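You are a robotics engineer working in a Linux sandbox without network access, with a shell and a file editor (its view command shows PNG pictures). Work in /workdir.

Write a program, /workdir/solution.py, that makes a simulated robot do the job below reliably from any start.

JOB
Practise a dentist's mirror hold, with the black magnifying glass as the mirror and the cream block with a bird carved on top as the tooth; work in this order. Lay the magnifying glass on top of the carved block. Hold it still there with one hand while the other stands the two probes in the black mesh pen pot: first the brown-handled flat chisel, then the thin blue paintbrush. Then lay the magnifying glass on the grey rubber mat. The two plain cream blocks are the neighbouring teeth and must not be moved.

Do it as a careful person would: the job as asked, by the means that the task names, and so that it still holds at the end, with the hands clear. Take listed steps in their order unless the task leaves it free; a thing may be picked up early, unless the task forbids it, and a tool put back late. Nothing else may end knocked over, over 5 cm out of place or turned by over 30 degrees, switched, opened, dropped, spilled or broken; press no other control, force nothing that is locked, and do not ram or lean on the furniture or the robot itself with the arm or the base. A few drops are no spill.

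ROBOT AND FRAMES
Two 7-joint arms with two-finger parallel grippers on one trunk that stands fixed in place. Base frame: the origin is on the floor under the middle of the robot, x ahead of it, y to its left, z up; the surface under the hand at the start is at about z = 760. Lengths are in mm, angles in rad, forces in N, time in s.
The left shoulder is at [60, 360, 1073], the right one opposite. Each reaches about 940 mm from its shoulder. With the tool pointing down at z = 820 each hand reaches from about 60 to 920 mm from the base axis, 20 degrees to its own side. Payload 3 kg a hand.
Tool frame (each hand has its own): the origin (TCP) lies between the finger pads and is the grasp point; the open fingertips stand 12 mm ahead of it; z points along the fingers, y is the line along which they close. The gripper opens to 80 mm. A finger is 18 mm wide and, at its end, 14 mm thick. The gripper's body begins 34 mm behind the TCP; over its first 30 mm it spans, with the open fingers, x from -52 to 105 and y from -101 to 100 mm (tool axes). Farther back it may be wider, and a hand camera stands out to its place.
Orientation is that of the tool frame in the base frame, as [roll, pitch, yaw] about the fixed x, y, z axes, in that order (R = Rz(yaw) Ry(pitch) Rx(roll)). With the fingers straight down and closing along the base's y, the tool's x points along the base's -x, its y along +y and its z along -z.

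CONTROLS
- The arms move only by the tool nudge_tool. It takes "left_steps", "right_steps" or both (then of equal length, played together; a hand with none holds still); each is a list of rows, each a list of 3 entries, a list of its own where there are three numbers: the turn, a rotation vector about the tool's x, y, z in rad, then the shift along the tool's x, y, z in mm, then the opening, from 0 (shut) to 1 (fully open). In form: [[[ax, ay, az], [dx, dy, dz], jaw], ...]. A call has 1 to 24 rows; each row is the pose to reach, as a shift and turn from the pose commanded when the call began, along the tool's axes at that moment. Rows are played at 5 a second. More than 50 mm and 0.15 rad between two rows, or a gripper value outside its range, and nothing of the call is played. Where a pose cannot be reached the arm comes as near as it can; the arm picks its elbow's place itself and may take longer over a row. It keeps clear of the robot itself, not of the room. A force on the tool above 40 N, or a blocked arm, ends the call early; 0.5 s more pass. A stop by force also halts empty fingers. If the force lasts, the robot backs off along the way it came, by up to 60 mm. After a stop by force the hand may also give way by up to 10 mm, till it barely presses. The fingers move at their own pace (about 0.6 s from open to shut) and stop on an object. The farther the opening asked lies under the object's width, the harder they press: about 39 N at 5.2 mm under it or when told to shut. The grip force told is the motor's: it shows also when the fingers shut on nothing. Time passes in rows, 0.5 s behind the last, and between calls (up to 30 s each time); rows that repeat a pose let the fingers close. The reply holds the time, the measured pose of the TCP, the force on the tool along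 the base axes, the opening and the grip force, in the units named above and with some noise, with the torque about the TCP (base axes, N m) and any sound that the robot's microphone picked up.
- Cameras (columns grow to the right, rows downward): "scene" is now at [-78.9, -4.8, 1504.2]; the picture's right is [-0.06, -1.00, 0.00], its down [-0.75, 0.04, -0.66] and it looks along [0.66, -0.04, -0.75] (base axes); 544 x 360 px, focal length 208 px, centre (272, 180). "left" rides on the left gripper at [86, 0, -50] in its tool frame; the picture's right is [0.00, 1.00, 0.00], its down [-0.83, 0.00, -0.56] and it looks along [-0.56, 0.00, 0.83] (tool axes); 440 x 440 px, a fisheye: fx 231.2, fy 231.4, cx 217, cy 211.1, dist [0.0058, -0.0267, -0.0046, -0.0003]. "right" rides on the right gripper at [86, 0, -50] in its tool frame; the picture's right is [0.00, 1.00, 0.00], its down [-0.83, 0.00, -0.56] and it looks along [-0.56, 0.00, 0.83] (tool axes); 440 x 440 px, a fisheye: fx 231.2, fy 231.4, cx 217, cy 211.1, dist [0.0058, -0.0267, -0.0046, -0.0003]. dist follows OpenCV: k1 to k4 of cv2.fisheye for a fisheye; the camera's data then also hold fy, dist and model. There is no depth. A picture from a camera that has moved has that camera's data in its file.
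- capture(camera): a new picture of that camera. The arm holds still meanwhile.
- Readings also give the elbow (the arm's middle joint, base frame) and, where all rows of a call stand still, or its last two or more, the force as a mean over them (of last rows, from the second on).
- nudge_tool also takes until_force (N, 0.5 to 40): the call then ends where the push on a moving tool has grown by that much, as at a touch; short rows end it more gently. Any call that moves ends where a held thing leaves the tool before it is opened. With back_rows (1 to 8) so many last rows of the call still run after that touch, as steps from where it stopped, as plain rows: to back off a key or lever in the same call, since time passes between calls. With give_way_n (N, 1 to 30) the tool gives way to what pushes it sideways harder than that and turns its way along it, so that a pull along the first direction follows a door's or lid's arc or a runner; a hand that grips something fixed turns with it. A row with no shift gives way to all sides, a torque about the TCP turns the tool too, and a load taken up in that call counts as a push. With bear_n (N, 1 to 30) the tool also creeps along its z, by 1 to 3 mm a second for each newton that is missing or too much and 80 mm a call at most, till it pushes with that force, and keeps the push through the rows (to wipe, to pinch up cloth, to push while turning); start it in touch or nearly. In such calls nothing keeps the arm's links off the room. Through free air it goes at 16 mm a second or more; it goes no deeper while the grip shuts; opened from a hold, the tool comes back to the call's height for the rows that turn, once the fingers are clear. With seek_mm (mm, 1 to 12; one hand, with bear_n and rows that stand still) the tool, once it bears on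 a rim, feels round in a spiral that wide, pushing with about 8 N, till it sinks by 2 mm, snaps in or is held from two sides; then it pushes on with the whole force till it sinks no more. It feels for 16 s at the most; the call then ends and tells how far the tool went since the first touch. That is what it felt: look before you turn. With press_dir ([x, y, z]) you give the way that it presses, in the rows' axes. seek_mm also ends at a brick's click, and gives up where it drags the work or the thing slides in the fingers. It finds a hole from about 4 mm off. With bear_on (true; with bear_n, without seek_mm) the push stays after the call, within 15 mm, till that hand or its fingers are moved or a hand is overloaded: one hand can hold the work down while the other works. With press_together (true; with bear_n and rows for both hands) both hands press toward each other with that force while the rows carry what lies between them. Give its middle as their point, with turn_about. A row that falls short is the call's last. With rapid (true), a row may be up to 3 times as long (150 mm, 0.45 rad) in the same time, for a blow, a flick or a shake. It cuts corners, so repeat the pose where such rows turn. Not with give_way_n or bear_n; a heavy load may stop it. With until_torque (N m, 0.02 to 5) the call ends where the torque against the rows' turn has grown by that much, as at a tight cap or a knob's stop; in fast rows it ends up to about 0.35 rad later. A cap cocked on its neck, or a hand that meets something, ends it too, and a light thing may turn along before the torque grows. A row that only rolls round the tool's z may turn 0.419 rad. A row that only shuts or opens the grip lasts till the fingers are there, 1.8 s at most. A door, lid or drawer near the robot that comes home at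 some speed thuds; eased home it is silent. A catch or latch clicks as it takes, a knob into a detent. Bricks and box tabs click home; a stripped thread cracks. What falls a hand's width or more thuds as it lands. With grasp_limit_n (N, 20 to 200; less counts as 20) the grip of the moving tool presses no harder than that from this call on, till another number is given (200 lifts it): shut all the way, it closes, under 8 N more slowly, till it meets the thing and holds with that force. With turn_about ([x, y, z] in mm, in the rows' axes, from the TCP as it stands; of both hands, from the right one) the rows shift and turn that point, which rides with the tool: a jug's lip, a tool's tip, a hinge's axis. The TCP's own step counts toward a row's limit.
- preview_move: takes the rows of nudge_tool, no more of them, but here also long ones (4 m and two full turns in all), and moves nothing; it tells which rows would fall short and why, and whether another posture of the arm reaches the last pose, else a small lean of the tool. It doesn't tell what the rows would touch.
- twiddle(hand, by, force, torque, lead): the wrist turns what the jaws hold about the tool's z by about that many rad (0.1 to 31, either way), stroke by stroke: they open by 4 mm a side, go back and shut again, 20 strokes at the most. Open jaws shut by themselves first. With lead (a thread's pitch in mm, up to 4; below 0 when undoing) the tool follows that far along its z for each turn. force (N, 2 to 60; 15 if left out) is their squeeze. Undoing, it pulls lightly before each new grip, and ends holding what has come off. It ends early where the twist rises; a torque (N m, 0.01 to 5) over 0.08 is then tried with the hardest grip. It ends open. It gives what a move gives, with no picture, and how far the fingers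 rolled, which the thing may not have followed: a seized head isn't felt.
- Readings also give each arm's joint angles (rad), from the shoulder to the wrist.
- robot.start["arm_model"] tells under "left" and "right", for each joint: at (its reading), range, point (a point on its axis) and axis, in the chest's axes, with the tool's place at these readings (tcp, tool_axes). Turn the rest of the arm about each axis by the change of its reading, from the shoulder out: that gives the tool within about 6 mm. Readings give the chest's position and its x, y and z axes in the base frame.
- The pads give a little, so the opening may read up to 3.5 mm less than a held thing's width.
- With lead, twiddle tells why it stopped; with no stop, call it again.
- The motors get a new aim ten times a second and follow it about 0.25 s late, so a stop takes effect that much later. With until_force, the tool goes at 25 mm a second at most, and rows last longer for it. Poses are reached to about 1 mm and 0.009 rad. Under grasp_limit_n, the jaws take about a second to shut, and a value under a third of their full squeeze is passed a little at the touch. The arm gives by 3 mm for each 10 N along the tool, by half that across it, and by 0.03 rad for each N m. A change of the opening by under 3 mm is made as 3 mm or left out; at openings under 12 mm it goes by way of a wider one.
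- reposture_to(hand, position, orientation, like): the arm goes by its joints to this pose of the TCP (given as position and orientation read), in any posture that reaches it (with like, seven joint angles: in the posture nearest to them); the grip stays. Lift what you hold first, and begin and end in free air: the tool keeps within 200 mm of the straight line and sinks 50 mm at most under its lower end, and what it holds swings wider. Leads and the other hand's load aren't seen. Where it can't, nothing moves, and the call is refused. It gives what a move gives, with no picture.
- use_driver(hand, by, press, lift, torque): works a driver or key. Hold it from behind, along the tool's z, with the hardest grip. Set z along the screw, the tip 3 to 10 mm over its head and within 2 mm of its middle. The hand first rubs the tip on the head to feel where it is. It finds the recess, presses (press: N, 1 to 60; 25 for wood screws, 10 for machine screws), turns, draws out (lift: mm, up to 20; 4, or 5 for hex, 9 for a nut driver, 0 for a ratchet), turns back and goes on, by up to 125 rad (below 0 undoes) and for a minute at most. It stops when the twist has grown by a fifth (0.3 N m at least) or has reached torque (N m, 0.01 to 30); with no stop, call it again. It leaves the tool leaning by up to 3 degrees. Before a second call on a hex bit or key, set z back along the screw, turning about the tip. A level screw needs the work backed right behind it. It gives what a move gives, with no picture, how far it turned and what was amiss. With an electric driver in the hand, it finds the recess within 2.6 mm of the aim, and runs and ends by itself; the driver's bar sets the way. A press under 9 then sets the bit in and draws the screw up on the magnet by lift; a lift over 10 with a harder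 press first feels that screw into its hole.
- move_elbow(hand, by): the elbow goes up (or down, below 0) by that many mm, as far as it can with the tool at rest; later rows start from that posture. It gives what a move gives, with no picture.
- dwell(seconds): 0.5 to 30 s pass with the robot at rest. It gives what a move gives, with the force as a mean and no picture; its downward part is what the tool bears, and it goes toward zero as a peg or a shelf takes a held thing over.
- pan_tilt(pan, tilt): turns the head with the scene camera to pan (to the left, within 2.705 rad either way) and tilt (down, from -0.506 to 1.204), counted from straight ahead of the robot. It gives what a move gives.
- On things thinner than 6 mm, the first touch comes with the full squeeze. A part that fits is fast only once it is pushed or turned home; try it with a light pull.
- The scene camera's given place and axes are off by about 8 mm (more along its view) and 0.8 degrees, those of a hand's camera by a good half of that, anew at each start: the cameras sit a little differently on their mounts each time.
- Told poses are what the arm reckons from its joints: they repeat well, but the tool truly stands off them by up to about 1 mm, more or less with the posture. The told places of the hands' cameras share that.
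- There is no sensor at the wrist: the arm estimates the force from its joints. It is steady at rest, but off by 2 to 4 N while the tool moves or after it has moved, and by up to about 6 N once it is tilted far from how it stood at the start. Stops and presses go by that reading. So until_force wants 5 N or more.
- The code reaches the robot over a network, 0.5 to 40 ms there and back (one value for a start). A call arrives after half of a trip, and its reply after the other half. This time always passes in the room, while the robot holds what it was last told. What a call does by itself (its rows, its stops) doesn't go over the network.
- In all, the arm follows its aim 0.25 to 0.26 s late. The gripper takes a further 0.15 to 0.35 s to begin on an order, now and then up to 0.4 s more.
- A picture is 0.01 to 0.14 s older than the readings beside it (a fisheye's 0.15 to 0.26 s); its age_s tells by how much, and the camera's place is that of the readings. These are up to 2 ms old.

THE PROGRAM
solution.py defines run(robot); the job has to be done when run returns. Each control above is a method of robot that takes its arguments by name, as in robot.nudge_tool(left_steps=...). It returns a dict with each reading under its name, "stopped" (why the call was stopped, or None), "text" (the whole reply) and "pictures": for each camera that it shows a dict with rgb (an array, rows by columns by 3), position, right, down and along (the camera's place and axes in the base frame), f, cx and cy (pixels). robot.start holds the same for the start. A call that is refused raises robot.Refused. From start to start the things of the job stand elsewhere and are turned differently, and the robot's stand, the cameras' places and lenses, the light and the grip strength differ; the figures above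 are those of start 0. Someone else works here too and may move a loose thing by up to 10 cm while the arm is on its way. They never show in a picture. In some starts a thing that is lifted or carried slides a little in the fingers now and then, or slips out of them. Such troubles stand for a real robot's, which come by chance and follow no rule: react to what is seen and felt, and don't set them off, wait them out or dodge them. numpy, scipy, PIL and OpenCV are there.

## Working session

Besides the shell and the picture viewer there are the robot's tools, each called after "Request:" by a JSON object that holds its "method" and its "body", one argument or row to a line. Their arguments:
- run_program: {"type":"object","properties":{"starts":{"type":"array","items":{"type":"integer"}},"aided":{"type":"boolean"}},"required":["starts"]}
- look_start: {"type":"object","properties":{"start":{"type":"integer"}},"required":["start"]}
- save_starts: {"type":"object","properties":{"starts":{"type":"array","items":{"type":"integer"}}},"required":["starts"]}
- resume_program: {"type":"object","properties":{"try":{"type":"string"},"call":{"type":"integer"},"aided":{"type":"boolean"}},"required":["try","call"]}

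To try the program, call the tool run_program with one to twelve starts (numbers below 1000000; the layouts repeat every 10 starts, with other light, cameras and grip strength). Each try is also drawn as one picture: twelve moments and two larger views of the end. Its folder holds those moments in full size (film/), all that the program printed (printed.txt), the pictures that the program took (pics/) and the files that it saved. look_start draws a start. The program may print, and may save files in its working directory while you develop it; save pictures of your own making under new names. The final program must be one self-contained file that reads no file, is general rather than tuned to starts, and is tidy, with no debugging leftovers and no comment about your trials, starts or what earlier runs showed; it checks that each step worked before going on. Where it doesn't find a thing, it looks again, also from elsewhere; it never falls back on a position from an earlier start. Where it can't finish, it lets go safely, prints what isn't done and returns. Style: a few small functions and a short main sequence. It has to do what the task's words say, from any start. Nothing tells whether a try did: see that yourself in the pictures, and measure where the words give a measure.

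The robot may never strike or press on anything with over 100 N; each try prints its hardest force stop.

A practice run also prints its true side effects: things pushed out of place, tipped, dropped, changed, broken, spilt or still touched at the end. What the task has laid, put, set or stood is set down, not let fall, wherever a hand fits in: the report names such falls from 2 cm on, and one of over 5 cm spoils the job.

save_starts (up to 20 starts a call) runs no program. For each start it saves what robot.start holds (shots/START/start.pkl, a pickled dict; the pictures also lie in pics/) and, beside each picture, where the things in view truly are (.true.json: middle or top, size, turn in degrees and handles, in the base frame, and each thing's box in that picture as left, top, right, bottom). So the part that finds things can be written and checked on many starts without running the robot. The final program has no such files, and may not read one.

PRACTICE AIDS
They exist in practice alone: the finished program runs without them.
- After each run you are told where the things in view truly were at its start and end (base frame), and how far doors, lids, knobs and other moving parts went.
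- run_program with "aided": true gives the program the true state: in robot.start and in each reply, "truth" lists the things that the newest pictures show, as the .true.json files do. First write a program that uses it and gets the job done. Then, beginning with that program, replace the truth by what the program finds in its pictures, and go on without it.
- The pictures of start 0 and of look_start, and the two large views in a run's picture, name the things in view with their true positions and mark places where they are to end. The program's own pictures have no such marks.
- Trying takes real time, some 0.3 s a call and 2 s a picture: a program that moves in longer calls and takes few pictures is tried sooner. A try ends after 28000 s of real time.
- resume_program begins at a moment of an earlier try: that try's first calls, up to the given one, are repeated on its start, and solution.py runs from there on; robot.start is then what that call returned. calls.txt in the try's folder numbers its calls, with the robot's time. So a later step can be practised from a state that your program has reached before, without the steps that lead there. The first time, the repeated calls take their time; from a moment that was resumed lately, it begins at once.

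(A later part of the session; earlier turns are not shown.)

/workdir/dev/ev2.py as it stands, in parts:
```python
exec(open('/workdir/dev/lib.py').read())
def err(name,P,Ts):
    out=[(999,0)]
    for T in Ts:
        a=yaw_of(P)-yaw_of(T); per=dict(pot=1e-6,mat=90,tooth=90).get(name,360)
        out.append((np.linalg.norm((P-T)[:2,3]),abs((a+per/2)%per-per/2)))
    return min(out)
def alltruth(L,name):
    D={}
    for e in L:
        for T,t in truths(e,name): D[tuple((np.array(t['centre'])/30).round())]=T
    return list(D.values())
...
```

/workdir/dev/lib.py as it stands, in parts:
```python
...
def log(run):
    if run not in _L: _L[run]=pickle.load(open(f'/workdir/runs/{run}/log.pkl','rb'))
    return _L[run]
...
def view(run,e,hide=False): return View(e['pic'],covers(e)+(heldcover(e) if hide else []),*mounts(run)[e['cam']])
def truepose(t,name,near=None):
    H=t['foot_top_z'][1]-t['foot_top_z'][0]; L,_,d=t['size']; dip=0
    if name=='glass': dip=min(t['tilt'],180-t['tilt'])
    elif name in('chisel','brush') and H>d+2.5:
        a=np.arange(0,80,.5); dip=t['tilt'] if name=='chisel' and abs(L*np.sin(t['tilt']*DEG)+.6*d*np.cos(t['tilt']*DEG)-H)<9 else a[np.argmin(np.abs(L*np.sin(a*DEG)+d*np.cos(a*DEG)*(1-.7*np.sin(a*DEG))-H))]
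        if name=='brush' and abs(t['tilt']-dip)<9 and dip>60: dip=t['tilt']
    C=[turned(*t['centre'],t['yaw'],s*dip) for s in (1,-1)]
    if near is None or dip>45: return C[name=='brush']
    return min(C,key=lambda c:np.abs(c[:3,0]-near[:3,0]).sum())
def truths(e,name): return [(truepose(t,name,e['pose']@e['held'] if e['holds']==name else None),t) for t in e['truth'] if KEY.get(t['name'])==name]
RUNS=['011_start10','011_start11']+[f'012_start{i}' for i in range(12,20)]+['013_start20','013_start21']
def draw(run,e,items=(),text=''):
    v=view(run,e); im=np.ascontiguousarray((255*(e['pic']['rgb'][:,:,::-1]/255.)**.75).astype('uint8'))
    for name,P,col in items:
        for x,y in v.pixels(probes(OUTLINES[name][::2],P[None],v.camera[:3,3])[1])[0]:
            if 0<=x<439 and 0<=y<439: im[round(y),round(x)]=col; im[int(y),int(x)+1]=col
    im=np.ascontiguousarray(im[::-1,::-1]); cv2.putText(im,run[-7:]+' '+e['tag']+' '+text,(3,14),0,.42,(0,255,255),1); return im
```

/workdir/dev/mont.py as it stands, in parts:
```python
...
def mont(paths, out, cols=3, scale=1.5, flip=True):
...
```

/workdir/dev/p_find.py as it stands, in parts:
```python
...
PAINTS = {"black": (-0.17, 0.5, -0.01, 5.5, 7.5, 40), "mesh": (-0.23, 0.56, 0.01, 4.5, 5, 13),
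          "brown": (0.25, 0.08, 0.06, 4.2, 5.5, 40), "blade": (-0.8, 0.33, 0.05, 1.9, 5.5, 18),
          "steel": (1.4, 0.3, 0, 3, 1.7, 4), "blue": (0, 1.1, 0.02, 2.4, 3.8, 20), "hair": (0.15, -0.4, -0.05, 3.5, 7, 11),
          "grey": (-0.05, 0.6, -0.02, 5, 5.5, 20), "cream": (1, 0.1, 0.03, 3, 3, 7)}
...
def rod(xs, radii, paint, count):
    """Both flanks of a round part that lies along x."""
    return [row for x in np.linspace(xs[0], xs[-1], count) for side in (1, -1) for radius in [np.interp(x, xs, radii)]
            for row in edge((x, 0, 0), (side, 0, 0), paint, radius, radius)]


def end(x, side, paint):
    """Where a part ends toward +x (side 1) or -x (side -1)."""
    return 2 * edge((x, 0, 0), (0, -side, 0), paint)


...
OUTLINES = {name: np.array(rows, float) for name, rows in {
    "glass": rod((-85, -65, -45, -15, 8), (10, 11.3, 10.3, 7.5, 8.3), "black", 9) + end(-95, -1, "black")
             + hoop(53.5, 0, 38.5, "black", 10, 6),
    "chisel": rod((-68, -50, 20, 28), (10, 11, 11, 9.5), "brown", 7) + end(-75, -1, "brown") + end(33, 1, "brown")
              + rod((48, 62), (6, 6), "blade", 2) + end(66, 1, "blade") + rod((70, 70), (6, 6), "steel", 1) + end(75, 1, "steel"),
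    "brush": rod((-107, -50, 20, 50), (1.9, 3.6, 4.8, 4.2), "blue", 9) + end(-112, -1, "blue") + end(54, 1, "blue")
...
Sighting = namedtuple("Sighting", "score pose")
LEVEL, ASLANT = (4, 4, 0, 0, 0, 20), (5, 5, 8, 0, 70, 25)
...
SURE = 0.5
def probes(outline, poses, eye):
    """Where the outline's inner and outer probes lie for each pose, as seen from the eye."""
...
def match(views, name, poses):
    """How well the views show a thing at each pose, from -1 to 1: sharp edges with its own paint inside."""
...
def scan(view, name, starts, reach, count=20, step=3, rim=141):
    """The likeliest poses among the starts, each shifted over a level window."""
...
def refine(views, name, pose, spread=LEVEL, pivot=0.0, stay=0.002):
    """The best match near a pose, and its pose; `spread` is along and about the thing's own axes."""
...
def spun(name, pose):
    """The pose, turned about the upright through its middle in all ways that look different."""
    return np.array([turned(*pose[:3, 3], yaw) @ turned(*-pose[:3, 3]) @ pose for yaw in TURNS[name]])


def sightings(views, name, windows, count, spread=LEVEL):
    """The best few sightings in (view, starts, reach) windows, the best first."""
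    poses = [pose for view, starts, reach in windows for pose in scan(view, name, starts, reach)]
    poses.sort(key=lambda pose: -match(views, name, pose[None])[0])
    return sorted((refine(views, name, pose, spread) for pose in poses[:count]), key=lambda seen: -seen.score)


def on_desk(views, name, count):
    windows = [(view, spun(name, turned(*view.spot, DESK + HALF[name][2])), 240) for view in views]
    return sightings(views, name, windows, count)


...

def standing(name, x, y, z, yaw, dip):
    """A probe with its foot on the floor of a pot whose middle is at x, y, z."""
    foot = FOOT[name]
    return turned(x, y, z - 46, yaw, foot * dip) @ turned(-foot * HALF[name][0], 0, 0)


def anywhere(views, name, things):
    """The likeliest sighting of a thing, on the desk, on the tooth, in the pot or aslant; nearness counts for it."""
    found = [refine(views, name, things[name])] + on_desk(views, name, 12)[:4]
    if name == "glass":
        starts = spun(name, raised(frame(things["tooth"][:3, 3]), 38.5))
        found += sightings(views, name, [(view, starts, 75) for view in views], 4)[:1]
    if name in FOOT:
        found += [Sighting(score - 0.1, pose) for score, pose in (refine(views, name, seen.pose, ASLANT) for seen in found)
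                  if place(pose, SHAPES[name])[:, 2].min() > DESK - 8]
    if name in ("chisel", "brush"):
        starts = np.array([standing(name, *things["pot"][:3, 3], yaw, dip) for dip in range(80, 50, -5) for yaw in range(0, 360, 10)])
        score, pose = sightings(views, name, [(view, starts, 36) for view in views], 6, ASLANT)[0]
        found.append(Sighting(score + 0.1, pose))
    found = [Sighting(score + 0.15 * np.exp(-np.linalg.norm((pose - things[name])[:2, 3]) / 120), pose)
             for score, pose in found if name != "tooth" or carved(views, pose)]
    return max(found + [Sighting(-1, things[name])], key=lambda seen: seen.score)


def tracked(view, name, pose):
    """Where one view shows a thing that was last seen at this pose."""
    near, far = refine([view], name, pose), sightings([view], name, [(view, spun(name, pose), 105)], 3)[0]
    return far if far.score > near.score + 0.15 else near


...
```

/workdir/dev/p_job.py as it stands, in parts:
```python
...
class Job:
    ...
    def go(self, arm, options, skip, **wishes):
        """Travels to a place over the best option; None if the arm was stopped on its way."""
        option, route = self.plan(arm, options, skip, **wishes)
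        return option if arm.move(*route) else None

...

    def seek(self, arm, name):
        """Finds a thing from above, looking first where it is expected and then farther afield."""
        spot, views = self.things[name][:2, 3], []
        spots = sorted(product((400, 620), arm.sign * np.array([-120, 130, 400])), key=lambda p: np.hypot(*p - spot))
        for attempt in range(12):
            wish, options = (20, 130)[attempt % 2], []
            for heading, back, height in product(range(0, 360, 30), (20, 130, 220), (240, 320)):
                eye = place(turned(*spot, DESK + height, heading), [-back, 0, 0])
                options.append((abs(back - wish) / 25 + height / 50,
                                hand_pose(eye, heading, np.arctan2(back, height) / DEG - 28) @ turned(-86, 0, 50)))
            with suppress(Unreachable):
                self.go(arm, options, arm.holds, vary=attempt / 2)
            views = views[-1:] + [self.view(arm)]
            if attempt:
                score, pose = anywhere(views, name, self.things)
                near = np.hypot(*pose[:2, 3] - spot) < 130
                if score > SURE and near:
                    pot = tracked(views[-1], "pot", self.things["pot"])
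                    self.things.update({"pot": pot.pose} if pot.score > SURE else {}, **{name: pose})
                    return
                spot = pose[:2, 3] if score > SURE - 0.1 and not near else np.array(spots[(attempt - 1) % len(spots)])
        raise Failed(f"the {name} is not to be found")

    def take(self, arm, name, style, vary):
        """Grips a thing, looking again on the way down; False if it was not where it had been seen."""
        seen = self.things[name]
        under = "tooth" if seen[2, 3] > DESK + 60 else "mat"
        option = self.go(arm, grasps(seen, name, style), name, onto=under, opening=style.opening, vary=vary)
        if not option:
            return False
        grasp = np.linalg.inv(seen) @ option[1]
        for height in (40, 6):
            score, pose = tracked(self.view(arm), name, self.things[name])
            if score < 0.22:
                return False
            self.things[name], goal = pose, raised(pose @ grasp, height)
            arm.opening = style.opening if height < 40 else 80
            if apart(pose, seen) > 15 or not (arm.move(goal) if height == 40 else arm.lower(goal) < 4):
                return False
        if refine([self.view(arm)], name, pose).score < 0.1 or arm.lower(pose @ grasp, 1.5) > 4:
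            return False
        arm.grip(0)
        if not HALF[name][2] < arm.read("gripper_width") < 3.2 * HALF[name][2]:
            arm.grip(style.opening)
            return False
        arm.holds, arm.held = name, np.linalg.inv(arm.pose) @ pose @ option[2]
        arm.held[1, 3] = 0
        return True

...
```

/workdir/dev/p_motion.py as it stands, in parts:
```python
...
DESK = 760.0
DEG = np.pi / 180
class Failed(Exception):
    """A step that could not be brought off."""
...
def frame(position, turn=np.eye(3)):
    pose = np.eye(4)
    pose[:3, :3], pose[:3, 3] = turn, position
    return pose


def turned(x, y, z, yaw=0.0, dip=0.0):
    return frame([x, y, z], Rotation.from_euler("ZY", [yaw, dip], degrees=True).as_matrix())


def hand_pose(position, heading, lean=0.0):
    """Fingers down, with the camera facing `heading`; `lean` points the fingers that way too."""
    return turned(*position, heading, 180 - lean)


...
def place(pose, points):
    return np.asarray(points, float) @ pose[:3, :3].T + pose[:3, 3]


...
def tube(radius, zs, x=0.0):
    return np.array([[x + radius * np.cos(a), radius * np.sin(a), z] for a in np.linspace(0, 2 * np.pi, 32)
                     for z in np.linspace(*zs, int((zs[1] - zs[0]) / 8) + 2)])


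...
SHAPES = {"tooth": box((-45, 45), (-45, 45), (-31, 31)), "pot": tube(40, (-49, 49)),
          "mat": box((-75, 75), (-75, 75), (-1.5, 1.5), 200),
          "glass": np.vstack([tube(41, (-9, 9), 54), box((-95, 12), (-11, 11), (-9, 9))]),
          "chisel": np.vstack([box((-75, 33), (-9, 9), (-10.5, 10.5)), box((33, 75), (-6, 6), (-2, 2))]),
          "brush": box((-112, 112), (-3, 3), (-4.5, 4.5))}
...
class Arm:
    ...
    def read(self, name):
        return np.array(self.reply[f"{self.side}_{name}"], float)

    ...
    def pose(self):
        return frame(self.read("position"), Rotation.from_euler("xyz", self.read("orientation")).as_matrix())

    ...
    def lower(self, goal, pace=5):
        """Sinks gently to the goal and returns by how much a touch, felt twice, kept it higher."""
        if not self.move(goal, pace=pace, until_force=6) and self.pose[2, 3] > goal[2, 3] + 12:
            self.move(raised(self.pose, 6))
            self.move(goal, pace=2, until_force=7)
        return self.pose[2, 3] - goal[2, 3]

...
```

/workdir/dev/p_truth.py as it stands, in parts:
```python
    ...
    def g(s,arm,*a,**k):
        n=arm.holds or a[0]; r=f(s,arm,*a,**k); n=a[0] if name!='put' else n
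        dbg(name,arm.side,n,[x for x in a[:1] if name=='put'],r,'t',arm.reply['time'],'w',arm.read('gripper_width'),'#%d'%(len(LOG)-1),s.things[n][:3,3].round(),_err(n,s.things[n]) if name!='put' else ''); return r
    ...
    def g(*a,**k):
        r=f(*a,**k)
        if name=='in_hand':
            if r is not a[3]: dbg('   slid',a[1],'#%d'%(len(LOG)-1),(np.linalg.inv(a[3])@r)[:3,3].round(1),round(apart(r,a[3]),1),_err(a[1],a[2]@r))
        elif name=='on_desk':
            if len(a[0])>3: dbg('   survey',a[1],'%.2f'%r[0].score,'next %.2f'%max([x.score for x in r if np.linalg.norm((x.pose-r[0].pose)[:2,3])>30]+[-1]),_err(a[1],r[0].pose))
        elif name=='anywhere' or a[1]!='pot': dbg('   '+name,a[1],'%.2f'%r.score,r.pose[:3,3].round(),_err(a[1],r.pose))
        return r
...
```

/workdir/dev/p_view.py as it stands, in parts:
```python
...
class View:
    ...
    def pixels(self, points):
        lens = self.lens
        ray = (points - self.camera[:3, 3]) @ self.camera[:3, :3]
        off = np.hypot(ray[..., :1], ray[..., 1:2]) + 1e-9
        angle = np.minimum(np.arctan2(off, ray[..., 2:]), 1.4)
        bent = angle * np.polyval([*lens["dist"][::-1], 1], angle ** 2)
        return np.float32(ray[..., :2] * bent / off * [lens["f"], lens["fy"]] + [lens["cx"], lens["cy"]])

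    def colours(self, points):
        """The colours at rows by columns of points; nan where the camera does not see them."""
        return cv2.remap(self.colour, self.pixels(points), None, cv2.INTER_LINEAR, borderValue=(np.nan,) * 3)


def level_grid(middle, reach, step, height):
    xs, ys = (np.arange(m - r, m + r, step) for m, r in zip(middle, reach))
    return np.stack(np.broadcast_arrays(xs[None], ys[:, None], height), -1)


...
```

View /workdir/v/a.png

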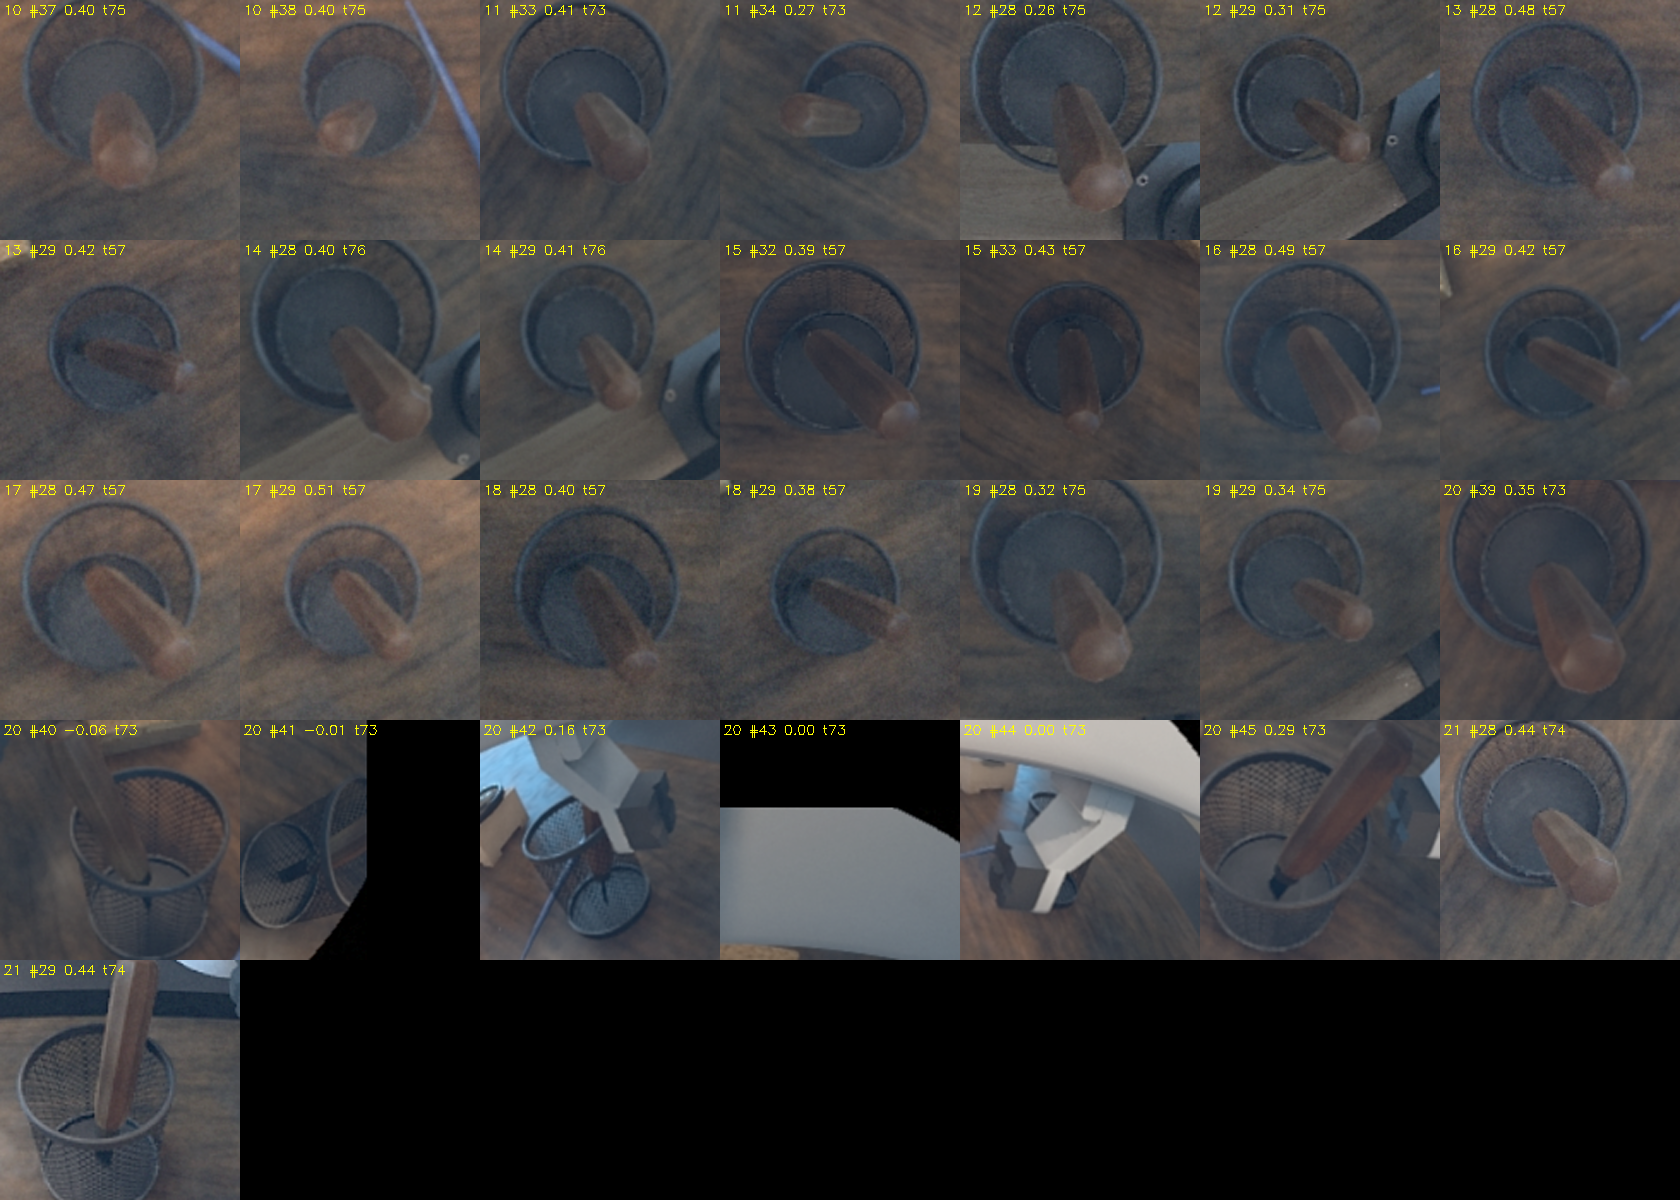

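```bash
cd /workdir; cat > /tmp/a.py <<'E'
exec(open('/workdir/dev/ev2.py').read().split("if __name__")[0])
import warnings; warnings.simplefilter('ignore')
PAINTS['shade']=(0.1,0.05,0.06,2.5,7,25)
OUTLINES['h1']=np.array(rod((-68, -50, 20, 28), (10, 11, 11, 9.5), "brown", 7) + end(33,1,'brown'),float)
OUTLINES['h2']=np.array(rod((-68, -50, 20, 28), (10, 11, 11, 9.5), "shade", 7) + end(33,1,'shade'),float)
OUTLINES['h3']=np.array(rod((-45, 20, 28), (11, 11, 9.5), "shade", 6) + end(33,1,'shade'),float)
def inpot(V,o,pot):
    starts = np.array([standing('chisel', *pot[:3, 3], yaw, dip) for dip in range(80, 50, -5) for yaw in range(0, 360, 10)])
    return sightings(V, o, [(v, starts, 36) for v in V], 6, ASLANT)[0]
R={}
for r in RUNS:
    L=log(r); pot=alltruth(L[:10],'pot')[0]; pot=frame(pot[:3,3])
    for i,e in enumerate(L):
        d=e['pic']['position']-pot[:3,3]; off=np.hypot(*d[:2])/d[2]
        if off>.5 or e['holds']: continue
        tr=truths(e,'chisel'); inn=bool(tr) and abs(tr[0][0][2,0])>.5
        if inn and not e['tag'].startswith('seek:chisel'): continue
        if not tr and i>25: continue
        v=view(r,e)
        if not np.isfinite(v.colours(pot[None,None,:3,3])).all(): continue
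        for o in('chisel','h1','h2','h3'):
            s,P=inpot([v],o,pot); R.setdefault((inn,o),[]).append((s,np.arccos(min(1,P[:3,0]@tr[0][0][:3,0]))/DEG if inn else 0,np.linalg.norm((P-tr[0][0])[:3,3]) if inn else 0,off))
for k,a in sorted(R.items()):
    a=np.array(a); print(k,len(a),np.percentile(a[:,0],[0,10,50,90,100]).round(2),np.percentile(a[:,1],[50,90,100]).round(),np.percentile(a[:,2],[50,90,100]).round())
E
python /tmp/a.py &
cat > /tmp/b.py <<'E'
exec(open('/workdir/dev/ev2.py').read().split("if __name__")[0])
import warnings; warnings.simplefilter('ignore')
ims=[]
for r in RUNS[-2:]:
    L=[e for e in log(r) if e['tag'].startswith('survey')]; V=[view(r,e) for e in L]
    for n in('chisel','mat'):
        Ts=alltruth(L,n); S=on_desk(V,n,20); B=[s for s in S if err(n,s.pose,Ts)[0]>25][:1]
        for s in S[:1]+B:
            per=[(k,round(float(match([v],n,s.pose[None])[0]),2),round(np.linalg.norm(v.camera[:3,3]-s.pose[:3,3])),round(np.isfinite(v.colours(probes(OUTLINES[n],s.pose[None],v.camera[:3,3])[0])[...,0]).mean(),1).item()) for k,v in enumerate(V)]
            per=[p for p in per if p[3]>0]; print(r,n,'%.2f'%s.score,s.pose[:3,3].round(),per)
            if s is not S[0] and s.score>.5:
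                for p in sorted(per,key=lambda p:p[2])[:2]: ims.append(draw(r,L[p[0]],[(n,s.pose,(0,255,0))]))
mont(ims,'v/a.png',4,1,flip=False)
E
python /tmp/b.py; wait
```

```text
013_start20 chisel 0.69 [509.  71. 770.] [(0, 0.59, 425, 1.0), (1, 0.63, 410, 1.0), (2, 0.69, 377, 1.0), (3, 0.45, 511, 1.0), (4, 0.44, 524, 1.0), (5, 0.45, 485, 1.0), (6, 0.25, 465, 1.0), (7, 0.44, 451, 1.0), (8, 0.13, 590, 1.0), (9, 0.18, 605, 1.0)]
013_start20 chisel 0.60 [ 786. -217.  770.] [(0, 0.06, 705, 0.3), (4, 0.1, 821, 1.0), (5, 0.4, 530, 1.0), (6, 0.47, 408, 1.0), (7, 0.46, 413, 0.8), (8, 0.37, 563, 1.0), (9, 0.23, 573, 0.7)]
013_start20 mat 0.90 [ 530. -285.  762.] [(0, 0.06, 660, 0.8), (1, 0.11, 635, 1.0), (2, -0.03, 634, 0.4), (4, -0.05, 796, 0.2), (5, 0.78, 394, 1.0), (6, 0.8, 376, 1.0), (7, 0.8, 329, 1.0), (8, 0.72, 424, 1.0), (9, 0.71, 431, 1.0)]
013_start20 mat 0.61 [801. 355. 762.] [(0, 0.37, 570, 1.0), (1, 0.55, 456, 0.8), (2, 0.21, 446, 0.1), (3, 0.02, 571, 0.1), (4, 0.31, 579, 1.0), (5, 0.06, 805, 1.0), (6, -0.03, 711, 0.3), (9, 0.02, 926, 0.6)]
013_start21 chisel 0.59 [560.  70. 770.] [(0, 0.54, 444, 1.0), (1, 0.63, 404, 1.0), (2, 0.57, 379, 0.6), (3, 0.46, 524, 1.0), (4, 0.42, 537, 1.0), (5, 0.21, 502, 1.0), (6, 0.17, 461, 1.0), (7, 0.29, 450, 1.0), (8, 0.13, 600, 1.0), (9, 0.09, 618, 1.0)]
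013_start21 chisel 0.50 [ 836. -218.  770.] [(0, 0.02, 738, 0.2), (4, 0.09, 845, 1.0), (5, 0.26, 573, 1.0), (6, 0.41, 440, 1.0), (8, 0.3, 596, 1.0), (9, 0.16, 610, 0.7)]
013_start21 mat 0.92 [ 567. -316.  762.] [(0, 0.04, 695, 0.6), (1, 0.21, 657, 1.0), (4, 0.03, 827, 0.3), (5, 0.73, 419, 1.0), (6, 0.79, 386, 1.0), (7, 0.78, 340, 0.9), (8, 0.69, 432, 1.0), (9, 0.68, 443, 1.0)]
013_start21 mat 0.54 [853. 353. 762.] [(0, 0.34, 610, 1.0), (1, 0.49, 487, 0.8), (3, 0.05, 609, 0.2), (4, 0.28, 618, 1.0), (5, 0.03, 834, 1.0), (6, -0.02, 727, 0.1), (9, 0.01, 949, 0.8)]
(np.False_, 'chisel') 43 [-0.11 -0.06  0.08  0.3   0.4 ] [0. 0. 0.] [0. 0. 0.]
(np.False_, 'h1') 43 [-0.09  0.08  0.35  0.57  0.76] [0. 0. 0.] [0. 0. 0.]
(np.False_, 'h2') 43 [0.02 0.44 0.62 0.72 0.75] [0. 0. 0.] [0. 0. 0.]
(np.False_, 'h3') 43 [0.08 0.46 0.63 0.73 0.76] [0. 0. 0.] [0. 0. 0.]
(np.True_, 'chisel') 23 [0.25 0.31 0.4  0.47 0.5 ] [ 2.  9. 23.] [ 6. 16. 25.]
(np.True_, 'h1') 23 [0.55 0.57 0.67 0.75 0.76] [ 8. 28. 48.] [10. 29. 47.]
(np.True_, 'h2') 23 [0.7  0.73 0.77 0.79 0.79] [ 4. 25. 41.] [ 8. 21. 36.]
(np.True_, 'h3') 23 [0.71 0.75 0.77 0.79 0.79] [ 5. 20. 22.] [ 8. 15. 19.]
```

View /workdir/v/a.png

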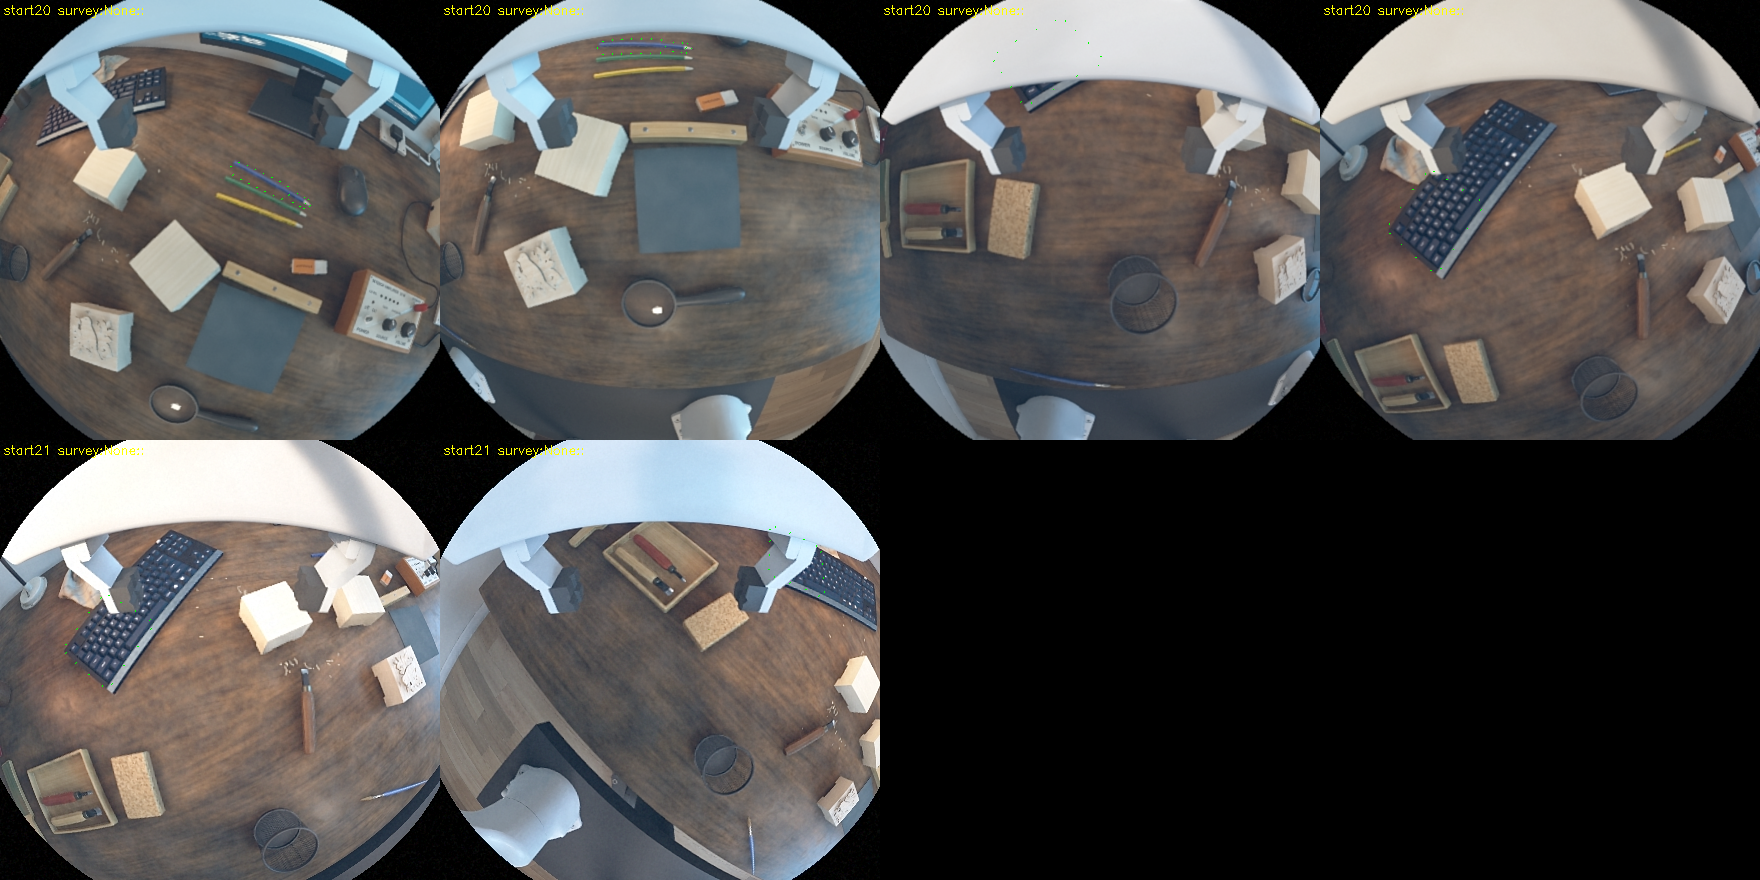

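```bash
cd /workdir; cat > /tmp/a.py <<'E'
exec(open('/workdir/dev/ev2.py').read().split("if __name__")[0])
import warnings; warnings.simplefilter('ignore')
R={}
for r in RUNS:
    L=log(r); pot=alltruth(L[:10],'pot')[0]; pot=frame(pot[:3,3])
    print(r,{n:[(int(T[0,3]),int(T[1,3])) for T in alltruth(L[:8],n)][:1] for n in SHAPES})
    for i,e in enumerate(L):
        d=e['pic']['position']-pot[:3,3]; off=np.hypot(*d[:2])/d[2]
        if off>.7 or e['holds']: continue
        tr=truths(e,'chisel'); inn=bool(tr) and abs(tr[0][0][2,0])>.5
        if inn and not e['tag'].startswith('seek:chisel'): continue
        if not tr and i>25: continue
        v=view(r,e); g=level_grid((1,1),(29,29),2,-46); g=g[np.hypot(g[...,0],g[...,1])<29][None]
        b=v.colours(place(e['things'].get('pot',pot),g))[0,:,1]
        if not np.isfinite(b).all(): continue
        R.setdefault((inn,off>.35),[]).append((np.percentile(b,80),np.percentile(b,80)-np.percentile(b,4),(b<.25).mean(),np.percentile(b,4)))
for k,a in sorted(R.items()):
    a=np.array(a); print(k,len(a),*[np.percentile(a[:,j],[0,10,50,90,100]).round(2) for j in range(4)])
E
python /tmp/a.py
```

```text
011_start10 {'tooth': [(433, -74)], 'pot': [(419, 201)], 'mat': [(530, -285)], 'glass': [(379, -279)], 'chisel': [(509, 71)], 'brush': [(210, 317)]}
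011_start11 {'tooth': [(516, -146)], 'pot': [(393, 207)], 'mat': [(565, -314)], 'glass': [(353, -448)], 'chisel': [(559, 71)], 'brush': [(292, -51)]}
012_start12 {'tooth': [(568, -98)], 'pot': [(321, 378)], 'mat': [(538, -284)], 'glass': [(324, -206)], 'chisel': [(609, 121)], 'brush': [(449, 8)]}
012_start13 {'tooth': [(570, -87)], 'pot': [(441, 298)], 'mat': [(630, -335)], 'glass': [(364, -72)], 'chisel': [(609, 21)], 'brush': [(391, 100)]}
012_start14 {'tooth': [(570, -79)], 'pot': [(333, 322)], 'mat': [(617, -302)], 'glass': [(420, -435)], 'chisel': [(609, 71)], 'brush': [(465, 34)]}
012_start15 {'tooth': [(531, -91)], 'pot': [(428, 444)], 'mat': [(630, -285)], 'glass': [(427, -354)], 'chisel': [(609, 71)], 'brush': [(374, 70)]}
012_start16 {'tooth': [(465, -59)], 'pot': [(359, 316)], 'mat': [(530, -285)], 'glass': [(274, -140)], 'chisel': [(509, 71)], 'brush': [(362, 131)]}
012_start17 {'tooth': [(526, -181)], 'pot': [(411, 263)], 'mat': [(585, -321)], 'glass': [(350, -445)], 'chisel': [(559, 71)], 'brush': [(383, 23)]}
012_start18 {'tooth': [(641, -78)], 'pot': [(414, 483)], 'mat': [(623, -277)], 'glass': [(378, -320)], 'chisel': [(609, 121)], 'brush': [(323, 183)]}
012_start19 {'tooth': [(586, -150)], 'pot': [(329, 439)], 'mat': [(554, -300)], 'glass': [(359, -150)], 'chisel': [(559, 71)], 'brush': [(363, 56)]}
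013_start20 {'tooth': [(433, -74)], 'pot': [(419, 201)], 'mat': [(530, -285)], 'glass': [(379, -279)], 'chisel': [(509, 71)], 'brush': [(210, 317)]}
013_start21 {'tooth': [(516, -146)], 'pot': [(393, 207)], 'mat': [(565, -314)], 'glass': [(353, -448)], 'chisel': [(559, 71)], 'brush': [(292, -51)]}
(np.False_, np.False_) 28 [0.12 0.37 0.45 0.54 0.59] [0.03 0.04 0.07 0.09 0.13] [0. 0. 0. 0. 1.] [-0.01  0.31  0.37  0.5   0.51]
(np.False_, np.True_) 20 [0.19 0.35 0.47 0.54 0.65] [0.07 0.08 0.11 0.17 0.27] [0.   0.   0.   0.12 0.86] [-0.04  0.22  0.36  0.44  0.49]
(np.True_, np.False_) 22 [0.38 0.39 0.46 0.52 0.6 ] [0.3  0.33 0.41 0.46 0.53] [0.16 0.22 0.35 0.57 0.6 ] [-0.08 -0.07  0.07  0.16  0.19]
(np.True_, np.True_) 3 [0.43 0.45 0.49 0.5  0.5 ] [0.18 0.2  0.27 0.29 0.29] [0.   0.01 0.06 0.1  0.1 ] [0.14 0.16 0.23 0.29 0.31]
```

```bash
cd /workdir; python - <<'E'
import re
p='dev/p_find.py'; s=open(p).read()
s=s.replace('''    """The best few sightings in (view, starts, reach) windows, the best first."""
    poses = [pose for view, starts, reach in windows for pose in scan(view, name, starts, reach)]
    poses.sort(key=lambda pose: -match(views, name, pose[None])[0])
    return sorted((refine(views, name, pose, spread) for pose in poses[:count]), key=lambda seen: -seen.score)
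''','''    """The best few sightings in (view, starts, reach) windows, the best first; one at the edge of reach ranks lower."""
    poses = [pose for view, starts, reach in windows for pose in scan(view, name, starts, reach)]
    poses.sort(key=lambda pose: -match(views, name, pose[None])[0])
    return sorted((refine(views, name, pose, spread) for pose in poses[:count]),
                  key=lambda seen: max(np.hypot(*seen.pose[:2, 3]) - 720, 0) / 500 - seen.score)
''')
s=s.replace('''def standing(name''','''def filled(views, pot):
    """Whether the steepest view shows something brown over the blue-grey floor of the pot."""
    view = min(views, key=lambda view: np.linalg.norm((view.camera - pot)[:2, 3]))
    blue = view.colours(place(pot, [tube(radius, (-46, -46)) for radius in (10, 17, 23, 28)]))[..., 1]
    return np.ptp(np.percentile(blue, (4, 80))) > 0.21


def standing(name''')
s=s.replace('''        found.append(Sighting(score + 0.1, pose))
''','''        found.append(Sighting(score + (0.1 if name == "brush" else 0.35 if filled(views, things["pot"]) else -0.15), pose))
''')
open(p,'w').write(s)
p='dev/p_job.py'; s=open(p).read()
a=s.index('    def seek('); b=s.index('    def take(')
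s=s[:a]+'''    def look_down(self, arm, spot, offset, vary):
        """A view of a spot from above, the camera about `offset` to one side of it."""
        options = []
        for heading, back, height in product(range(0, 360, 30), (20, 90, 150, 220), (240, 320)):
            eye = place(turned(*spot, DESK + height, heading), [-back, 0, 0])
            options.append((abs(back - offset) / 15 + height / 50,
                            hand_pose(eye, heading, np.arctan2(back, height) / DEG - 28) @ turned(-86, 0, 50)))
        with suppress(Unreachable):
            self.go(arm, options, arm.holds, vary=vary)
        view = self.view(arm)
        pot = tracked(view, "pot", self.things["pot"])
        if pot.score > SURE:
            self.things["pot"] = pot.pose
        return view

    def seek(self, arm, name):
        """Finds a thing in two views, looking first where it is expected and then farther afield."""
        expected = self.things[name][:2, 3]
        afield = sorted(product((400, 620), arm.sign * np.array([-120, 130, 400])), key=lambda p: np.hypot(*p - expected))
        spots, hints = [expected, expected, *afield, expected], []
        for attempt, spot in enumerate(spots):
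            views = [self.look_down(arm, spot, offset, attempt) for offset in (20, 90)]
            score, pose = anywhere(views, name, self.things)
            where = pose[:2, 3]
            if score > SURE and np.hypot(*where - spot) < 130:
                self.things[name] = pose
                return
            if score > SURE - 0.1 and len(hints) < 5 and all(np.hypot(*where - hint) > 50 for hint in hints):
                hints.append(where)
                spots.insert(attempt + 1, where)
        raise Failed(f"the {name} is not to be found")

'''+s[b:]
open(p,'w').write(s)
E
python dev/ev3.py seeks 2>&1 | cut -c1-330
```

```text
10 (no chisel: 0.22 770) | b z765 1.02 e1/0 | g z829 0.90 e3/1 | (no brush: 0.87 764) | c z837 0.90 e5/4 | b z857 1.04 e5/1 | g z772 0.68 e4/0
11 (no chisel: 0.21 770) | g z769 0.90 e3/0 | g z829 0.84 e2/1 | (no brush: 0.62 777) | c z836 0.83 e12/2 | b z857 1.02 e6/1 | g z772 0.65 e6/0
12 (no chisel: 0.15 770) | g z829 0.82 e1/1 | (no brush: -0.02 875) | c z837 0.81 e6/0 | b z765 1.02 e1/2 | b z765 1.03 e1/2 | p z809 0.65 e1/103
13 (no chisel: 0.33 770) | g z829 1.01 e2/1 | (no brush: 0.86 764) | c z828 0.98 e5/3 | b z858 0.97 e2/1 | g z772 0.85 e1/2
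14 (no chisel: 0.17 770) | g z829 0.93 e2/1 | (no brush: -0.04 868) | c z837 0.95 e6/1 | b z857 1.10 e6/2 | g z772 0.54 e16/19
15 (no chisel: 0.24 770) | g z769 0.97 e1/1 | g z829 0.91 e3/1 | (no brush: -0.05 868) | c z828 0.92 e8/2 | b z859 0.97 e5/0 | g z772 0.54 e9/9
16 (no chisel: 0.22 770) | g z829 0.92 e3/1 | (no brush: 0.85 764) | c z828 0.94 e5/4 | b z859 0.99 e8/2 | g z772 0.74 e5/1
17 (no chisel: 0.22 770) | g z829 0.85 e4/2 | (no brush: 0.85 764) | c z828 0.96 e5/5 | b z858 0.95 e5/0 | g z772 0.67 e6/0
18 (no chisel: 0.33 770) | g z829 0.87 e1/1 | (no brush: 0.06 764) | c z828 0.90 e3/3 | b z859 0.86 e3/4 | g z772 0.69 e3/2
19 (no chisel: 0.27 770) | g z829 0.85 e1/1 | (no brush: -0.06 873) | c z837 0.84 e3/3 | b z857 1.05 e2/2 | g z772 0.65 e3/2
Traceback (most recent call last):
  File "/workdir/dev/ev3.py", line 52, in <module>
    for f in sys.argv[1:]: globals()[f]()
                           ~~~~~~~~~~~~^^
  File "/workdir/dev/ev3.py", line 43, in seeks
    L=log(r); out=['(no chisel: %.2f %.0f)'%(lambda x:(x[0],x[1][2,3]))(anywhere([view(r,L[k]) for k in (1,3)],'chisel',{**L[8]['things'],'chisel':L[8]['things']['pot']}))]
                                                                                                                                                   ~~~~~~~~~~~~~~^^^^^^^
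KeyError: 'pot'
```

```bash
cd /workdir; cat > /tmp/a.py <<'E'
exec(open('/workdir/dev/lib.py').read())
ims=[]
for r in RUNS:
    E=[(i,e) for i,e in enumerate(log(r)) if e['tag'].startswith('seek:glass') and truths(e,'glass') and 761.5<truths(e,'glass')[0][1]['foot_top_z'][0]<770]
    for i,e in E[:2]:
        T,t=truths(e,'glass')[0]; v=view(r,e); s,P=refine([v],'glass',T)
        c=v.pixels(T[None,:3,3])[0]; x,y=int(c[0]),int(c[1])
        im=(255*(e['pic']['rgb'][:,:,::-1]/255.)**.75).astype('uint8'); im=np.pad(im,((100,100),(100,100),(0,0)))[max(y,0):max(y,0)+200,max(x,0):max(x,0)+200]
        if im.shape[:2]!=(200,200): continue
        im=cv2.resize(im[::-1,::-1].copy(),(260,260),interpolation=cv2.INTER_CUBIC); cv2.putText(im,'%s #%d %.2f'%(r[-2:],i,s),(3,14),0,.45,(0,255,255),1); ims.append(im)
print(len(ims)); ims+=[ims[0]*0]*(-len(ims)%6)
cv2.imwrite('v/a.png',np.vstack([np.hstack(ims[k:k+6]) for k in range(0,len(ims),6)]))
E
python /tmp/a.py
```

```text
22
```

View /workdir/v/a.png

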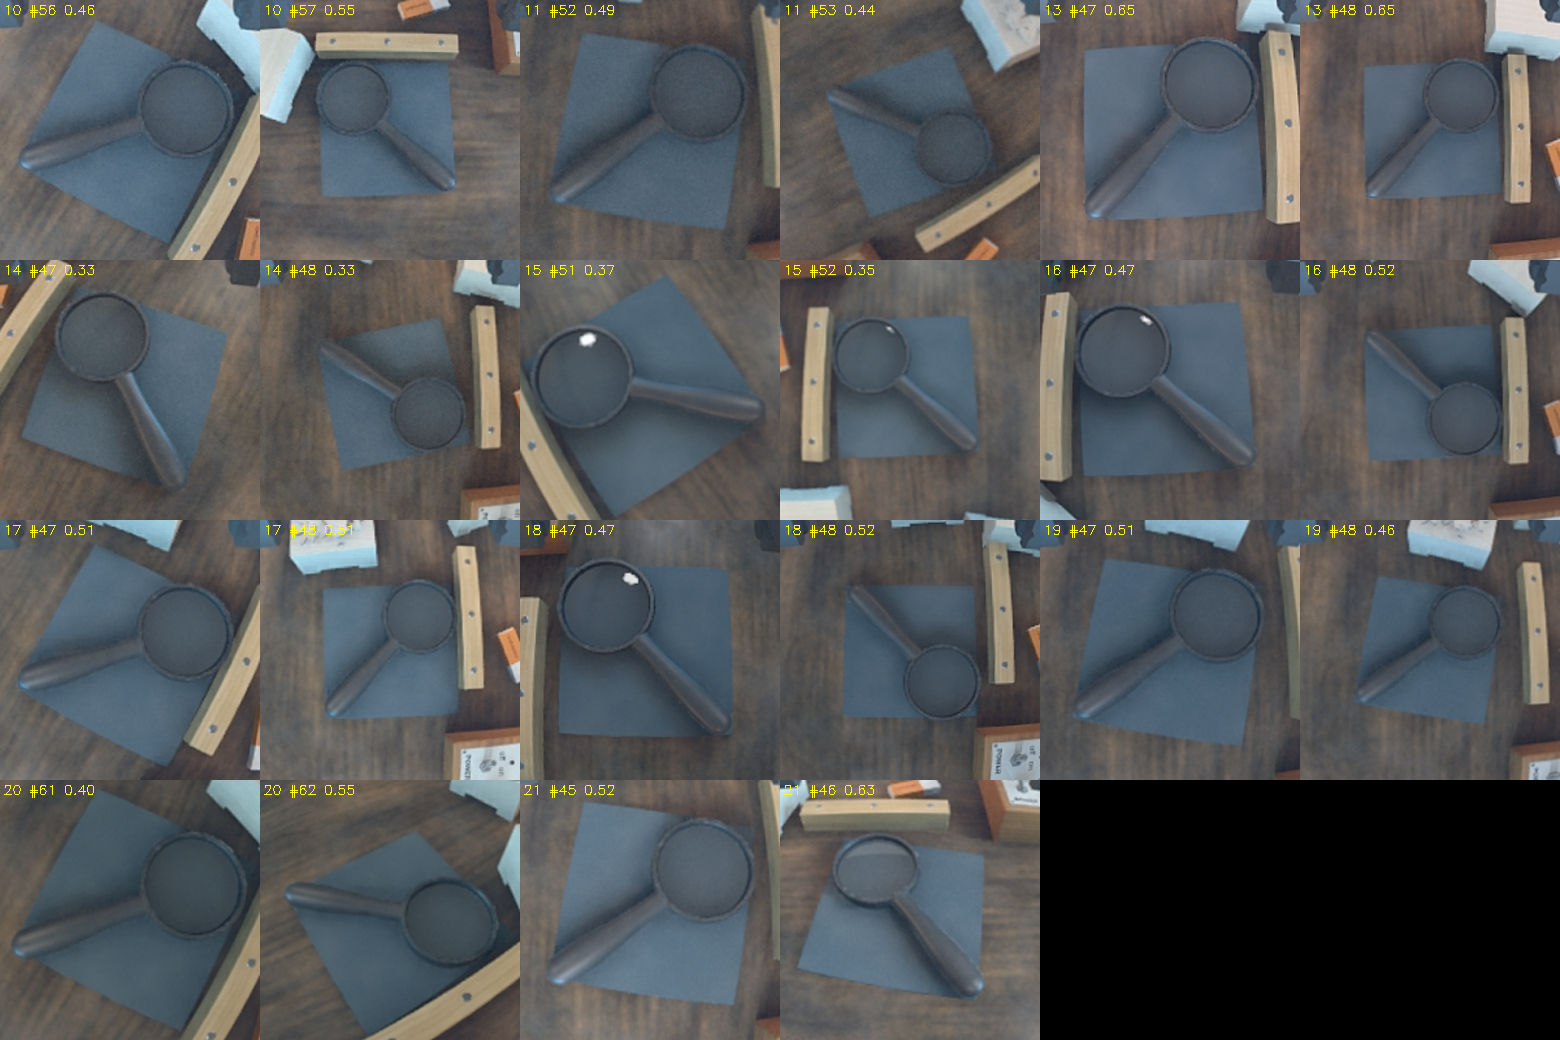

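```bash
cd /workdir; cat > /tmp/a.py <<'E'
exec(open('/workdir/dev/ev2.py').read().split("if __name__")[0])
import warnings; warnings.simplefilter('ignore')
D=[]
for r in RUNS:
    L=log(r); E=[e for e in L if e['tag'].startswith('seek:glass') and truths(e,'glass') and 761.5<truths(e,'glass')[0][1]['foot_top_z'][0]<770][:2]
    if len(E)<2: continue
    T=truths(E[0],'glass')[0][0]; V=[view(r,e) for e in E]; T=refine(V,'glass',T,(1,1,0,0,0,3)).pose
    S=sorted([e for e in L if e['tag'].startswith('survey')],key=lambda e:np.linalg.norm(e['pic']['position']-T[:3,3]))[:2]
    D.append((V,[view(r,e) for e in S],T))
    a,b=[V[0].colours(p)[0] for p in probes(OUTLINES['glass'],T[None],V[0].camera[:3,3])]
    print(r[-2:],np.nanmedian(a[:36],0).round(2),np.nanmedian(b[:36],0).round(2),np.nanmedian(a[40:],0).round(2),np.nanmedian(b[40:],0).round(2))
O=OUTLINES['glass'].copy()
for paint in [PAINTS['black'],(-0.25,0.4,0,5.5,7.5,40),(-0.25,0.4,0,8,10,40),(-0.3,0.35,0,5,10,20),(-0.3,0.35,0,7,7,20),(-0.2,0.45,0,10,15,40)]:
    OUTLINES['glass'][:,9:]=paint; R=[]
    for V,S,T in D:
        f=lambda V:sightings(V,'glass',[(v,spun('glass',frame(T[:3,3])),60) for v in V],6)[0]
        s,P=f(V); s0,P0=refine(V,'glass',T); R.append((s,*err('glass',P,[T]),s0,f(S).score,refine(S,'glass',T).score))
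    R=np.array(R); print(paint,*[np.percentile(R[:,k],[0,50,100]).round(2) for k in range(6)])
E
python /tmp/a.py
```

```text
10 [-0.18  0.31 -0.  ] [-0.16  0.45 -0.03] [-0.3   0.4  -0.01] [-0.25  0.36 -0.02]
11 [-0.24  0.31 -0.01] [-0.24  0.47 -0.03] [-0.35  0.41 -0.02] [-0.33  0.34 -0.01]
13 [-0.24  0.48 -0.01] [-0.29  0.61 -0.04] [-0.36  0.49 -0.02] [-0.31  0.52 -0.03]
14 [-0.05  0.26  0.  ] [-0.28  0.44 -0.02] [-0.2   0.33 -0.  ] [-0.16  0.32 -0.  ]
15 [-0.07  0.24  0.  ] [-0.23  0.34 -0.02] [-0.22  0.27  0.  ] [-0.15  0.3  -0.01]
16 [-0.08  0.24 -0.  ] [-0.28  0.44 -0.03] [-0.22  0.35 -0.01] [-0.19  0.34 -0.02]
17 [-0.22  0.3   0.  ] [-0.28  0.49 -0.03] [-0.35  0.34 -0.  ] [-0.25  0.34 -0.01]
18 [-0.16  0.33 -0.01] [-0.16  0.23  0.  ] [-0.19  0.36 -0.01] [-0.18  0.32 -0.01]
19 [-0.21  0.32 -0.  ] [-0.26  0.51 -0.04] [-0.35  0.4  -0.01] [-0.25  0.36 -0.02]
20 [-0.3   0.29 -0.  ] [-0.31  0.44 -0.03] [-0.41  0.44 -0.02] [-0.34  0.38 -0.02]
21 [-0.19  0.32 -0.  ] [-0.18  0.49 -0.02] [-0.35  0.37 -0.02] [-0.28  0.37 -0.01]
(-0.17, 0.5, -0.01, 5.5, 7.5, 40) [0.38 0.5  0.7 ] [ 0.37  1.93 17.35] [ 0.15  1.2  21.11] [0.37 0.51 0.7 ] [-0.11  0.01  0.15] [-0.21 -0.09  0.02]
(-0.25, 0.4, 0, 5.5, 7.5, 40) [0.6  0.67 0.81] [0.37 3.08 7.67] [0.19 1.   3.18] [0.6  0.67 0.81] [-0.13  0.01  0.06] [-0.34 -0.3  -0.23]
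(-0.25, 0.4, 0, 8, 10, 40) [0.59 0.64 0.75] [0.3  2.73 7.46] [0.05 1.5  3.12] [0.59 0.63 0.77] [-0.22 -0.15 -0.04] [-0.42 -0.39 -0.34]
(-0.3, 0.35, 0, 5, 10, 20) [0.57 0.65 0.83] [ 0.8   4.64 12.03] [0.34 1.15 9.38] [0.59 0.64 0.83] [-0.15 -0.06  0.08] [-0.34 -0.31 -0.25]
(-0.3, 0.35, 0, 7, 7, 20) [0.51 0.66 0.74] [ 1.77  4.74 11.96] [1.04 2.1  9.18] [0.53 0.65 0.76] [-0.12  0.03  0.17] [-0.41 -0.36 -0.29]
(-0.2, 0.45, 0, 10, 15, 40) [0.13 0.49 0.59] [ 0.34  2.65 10.83] [ 0.13  1.77 10.15] [0.03 0.51 0.61] [-0.34 -0.25  0.  ] [-0.46 -0.4  -0.33]
```

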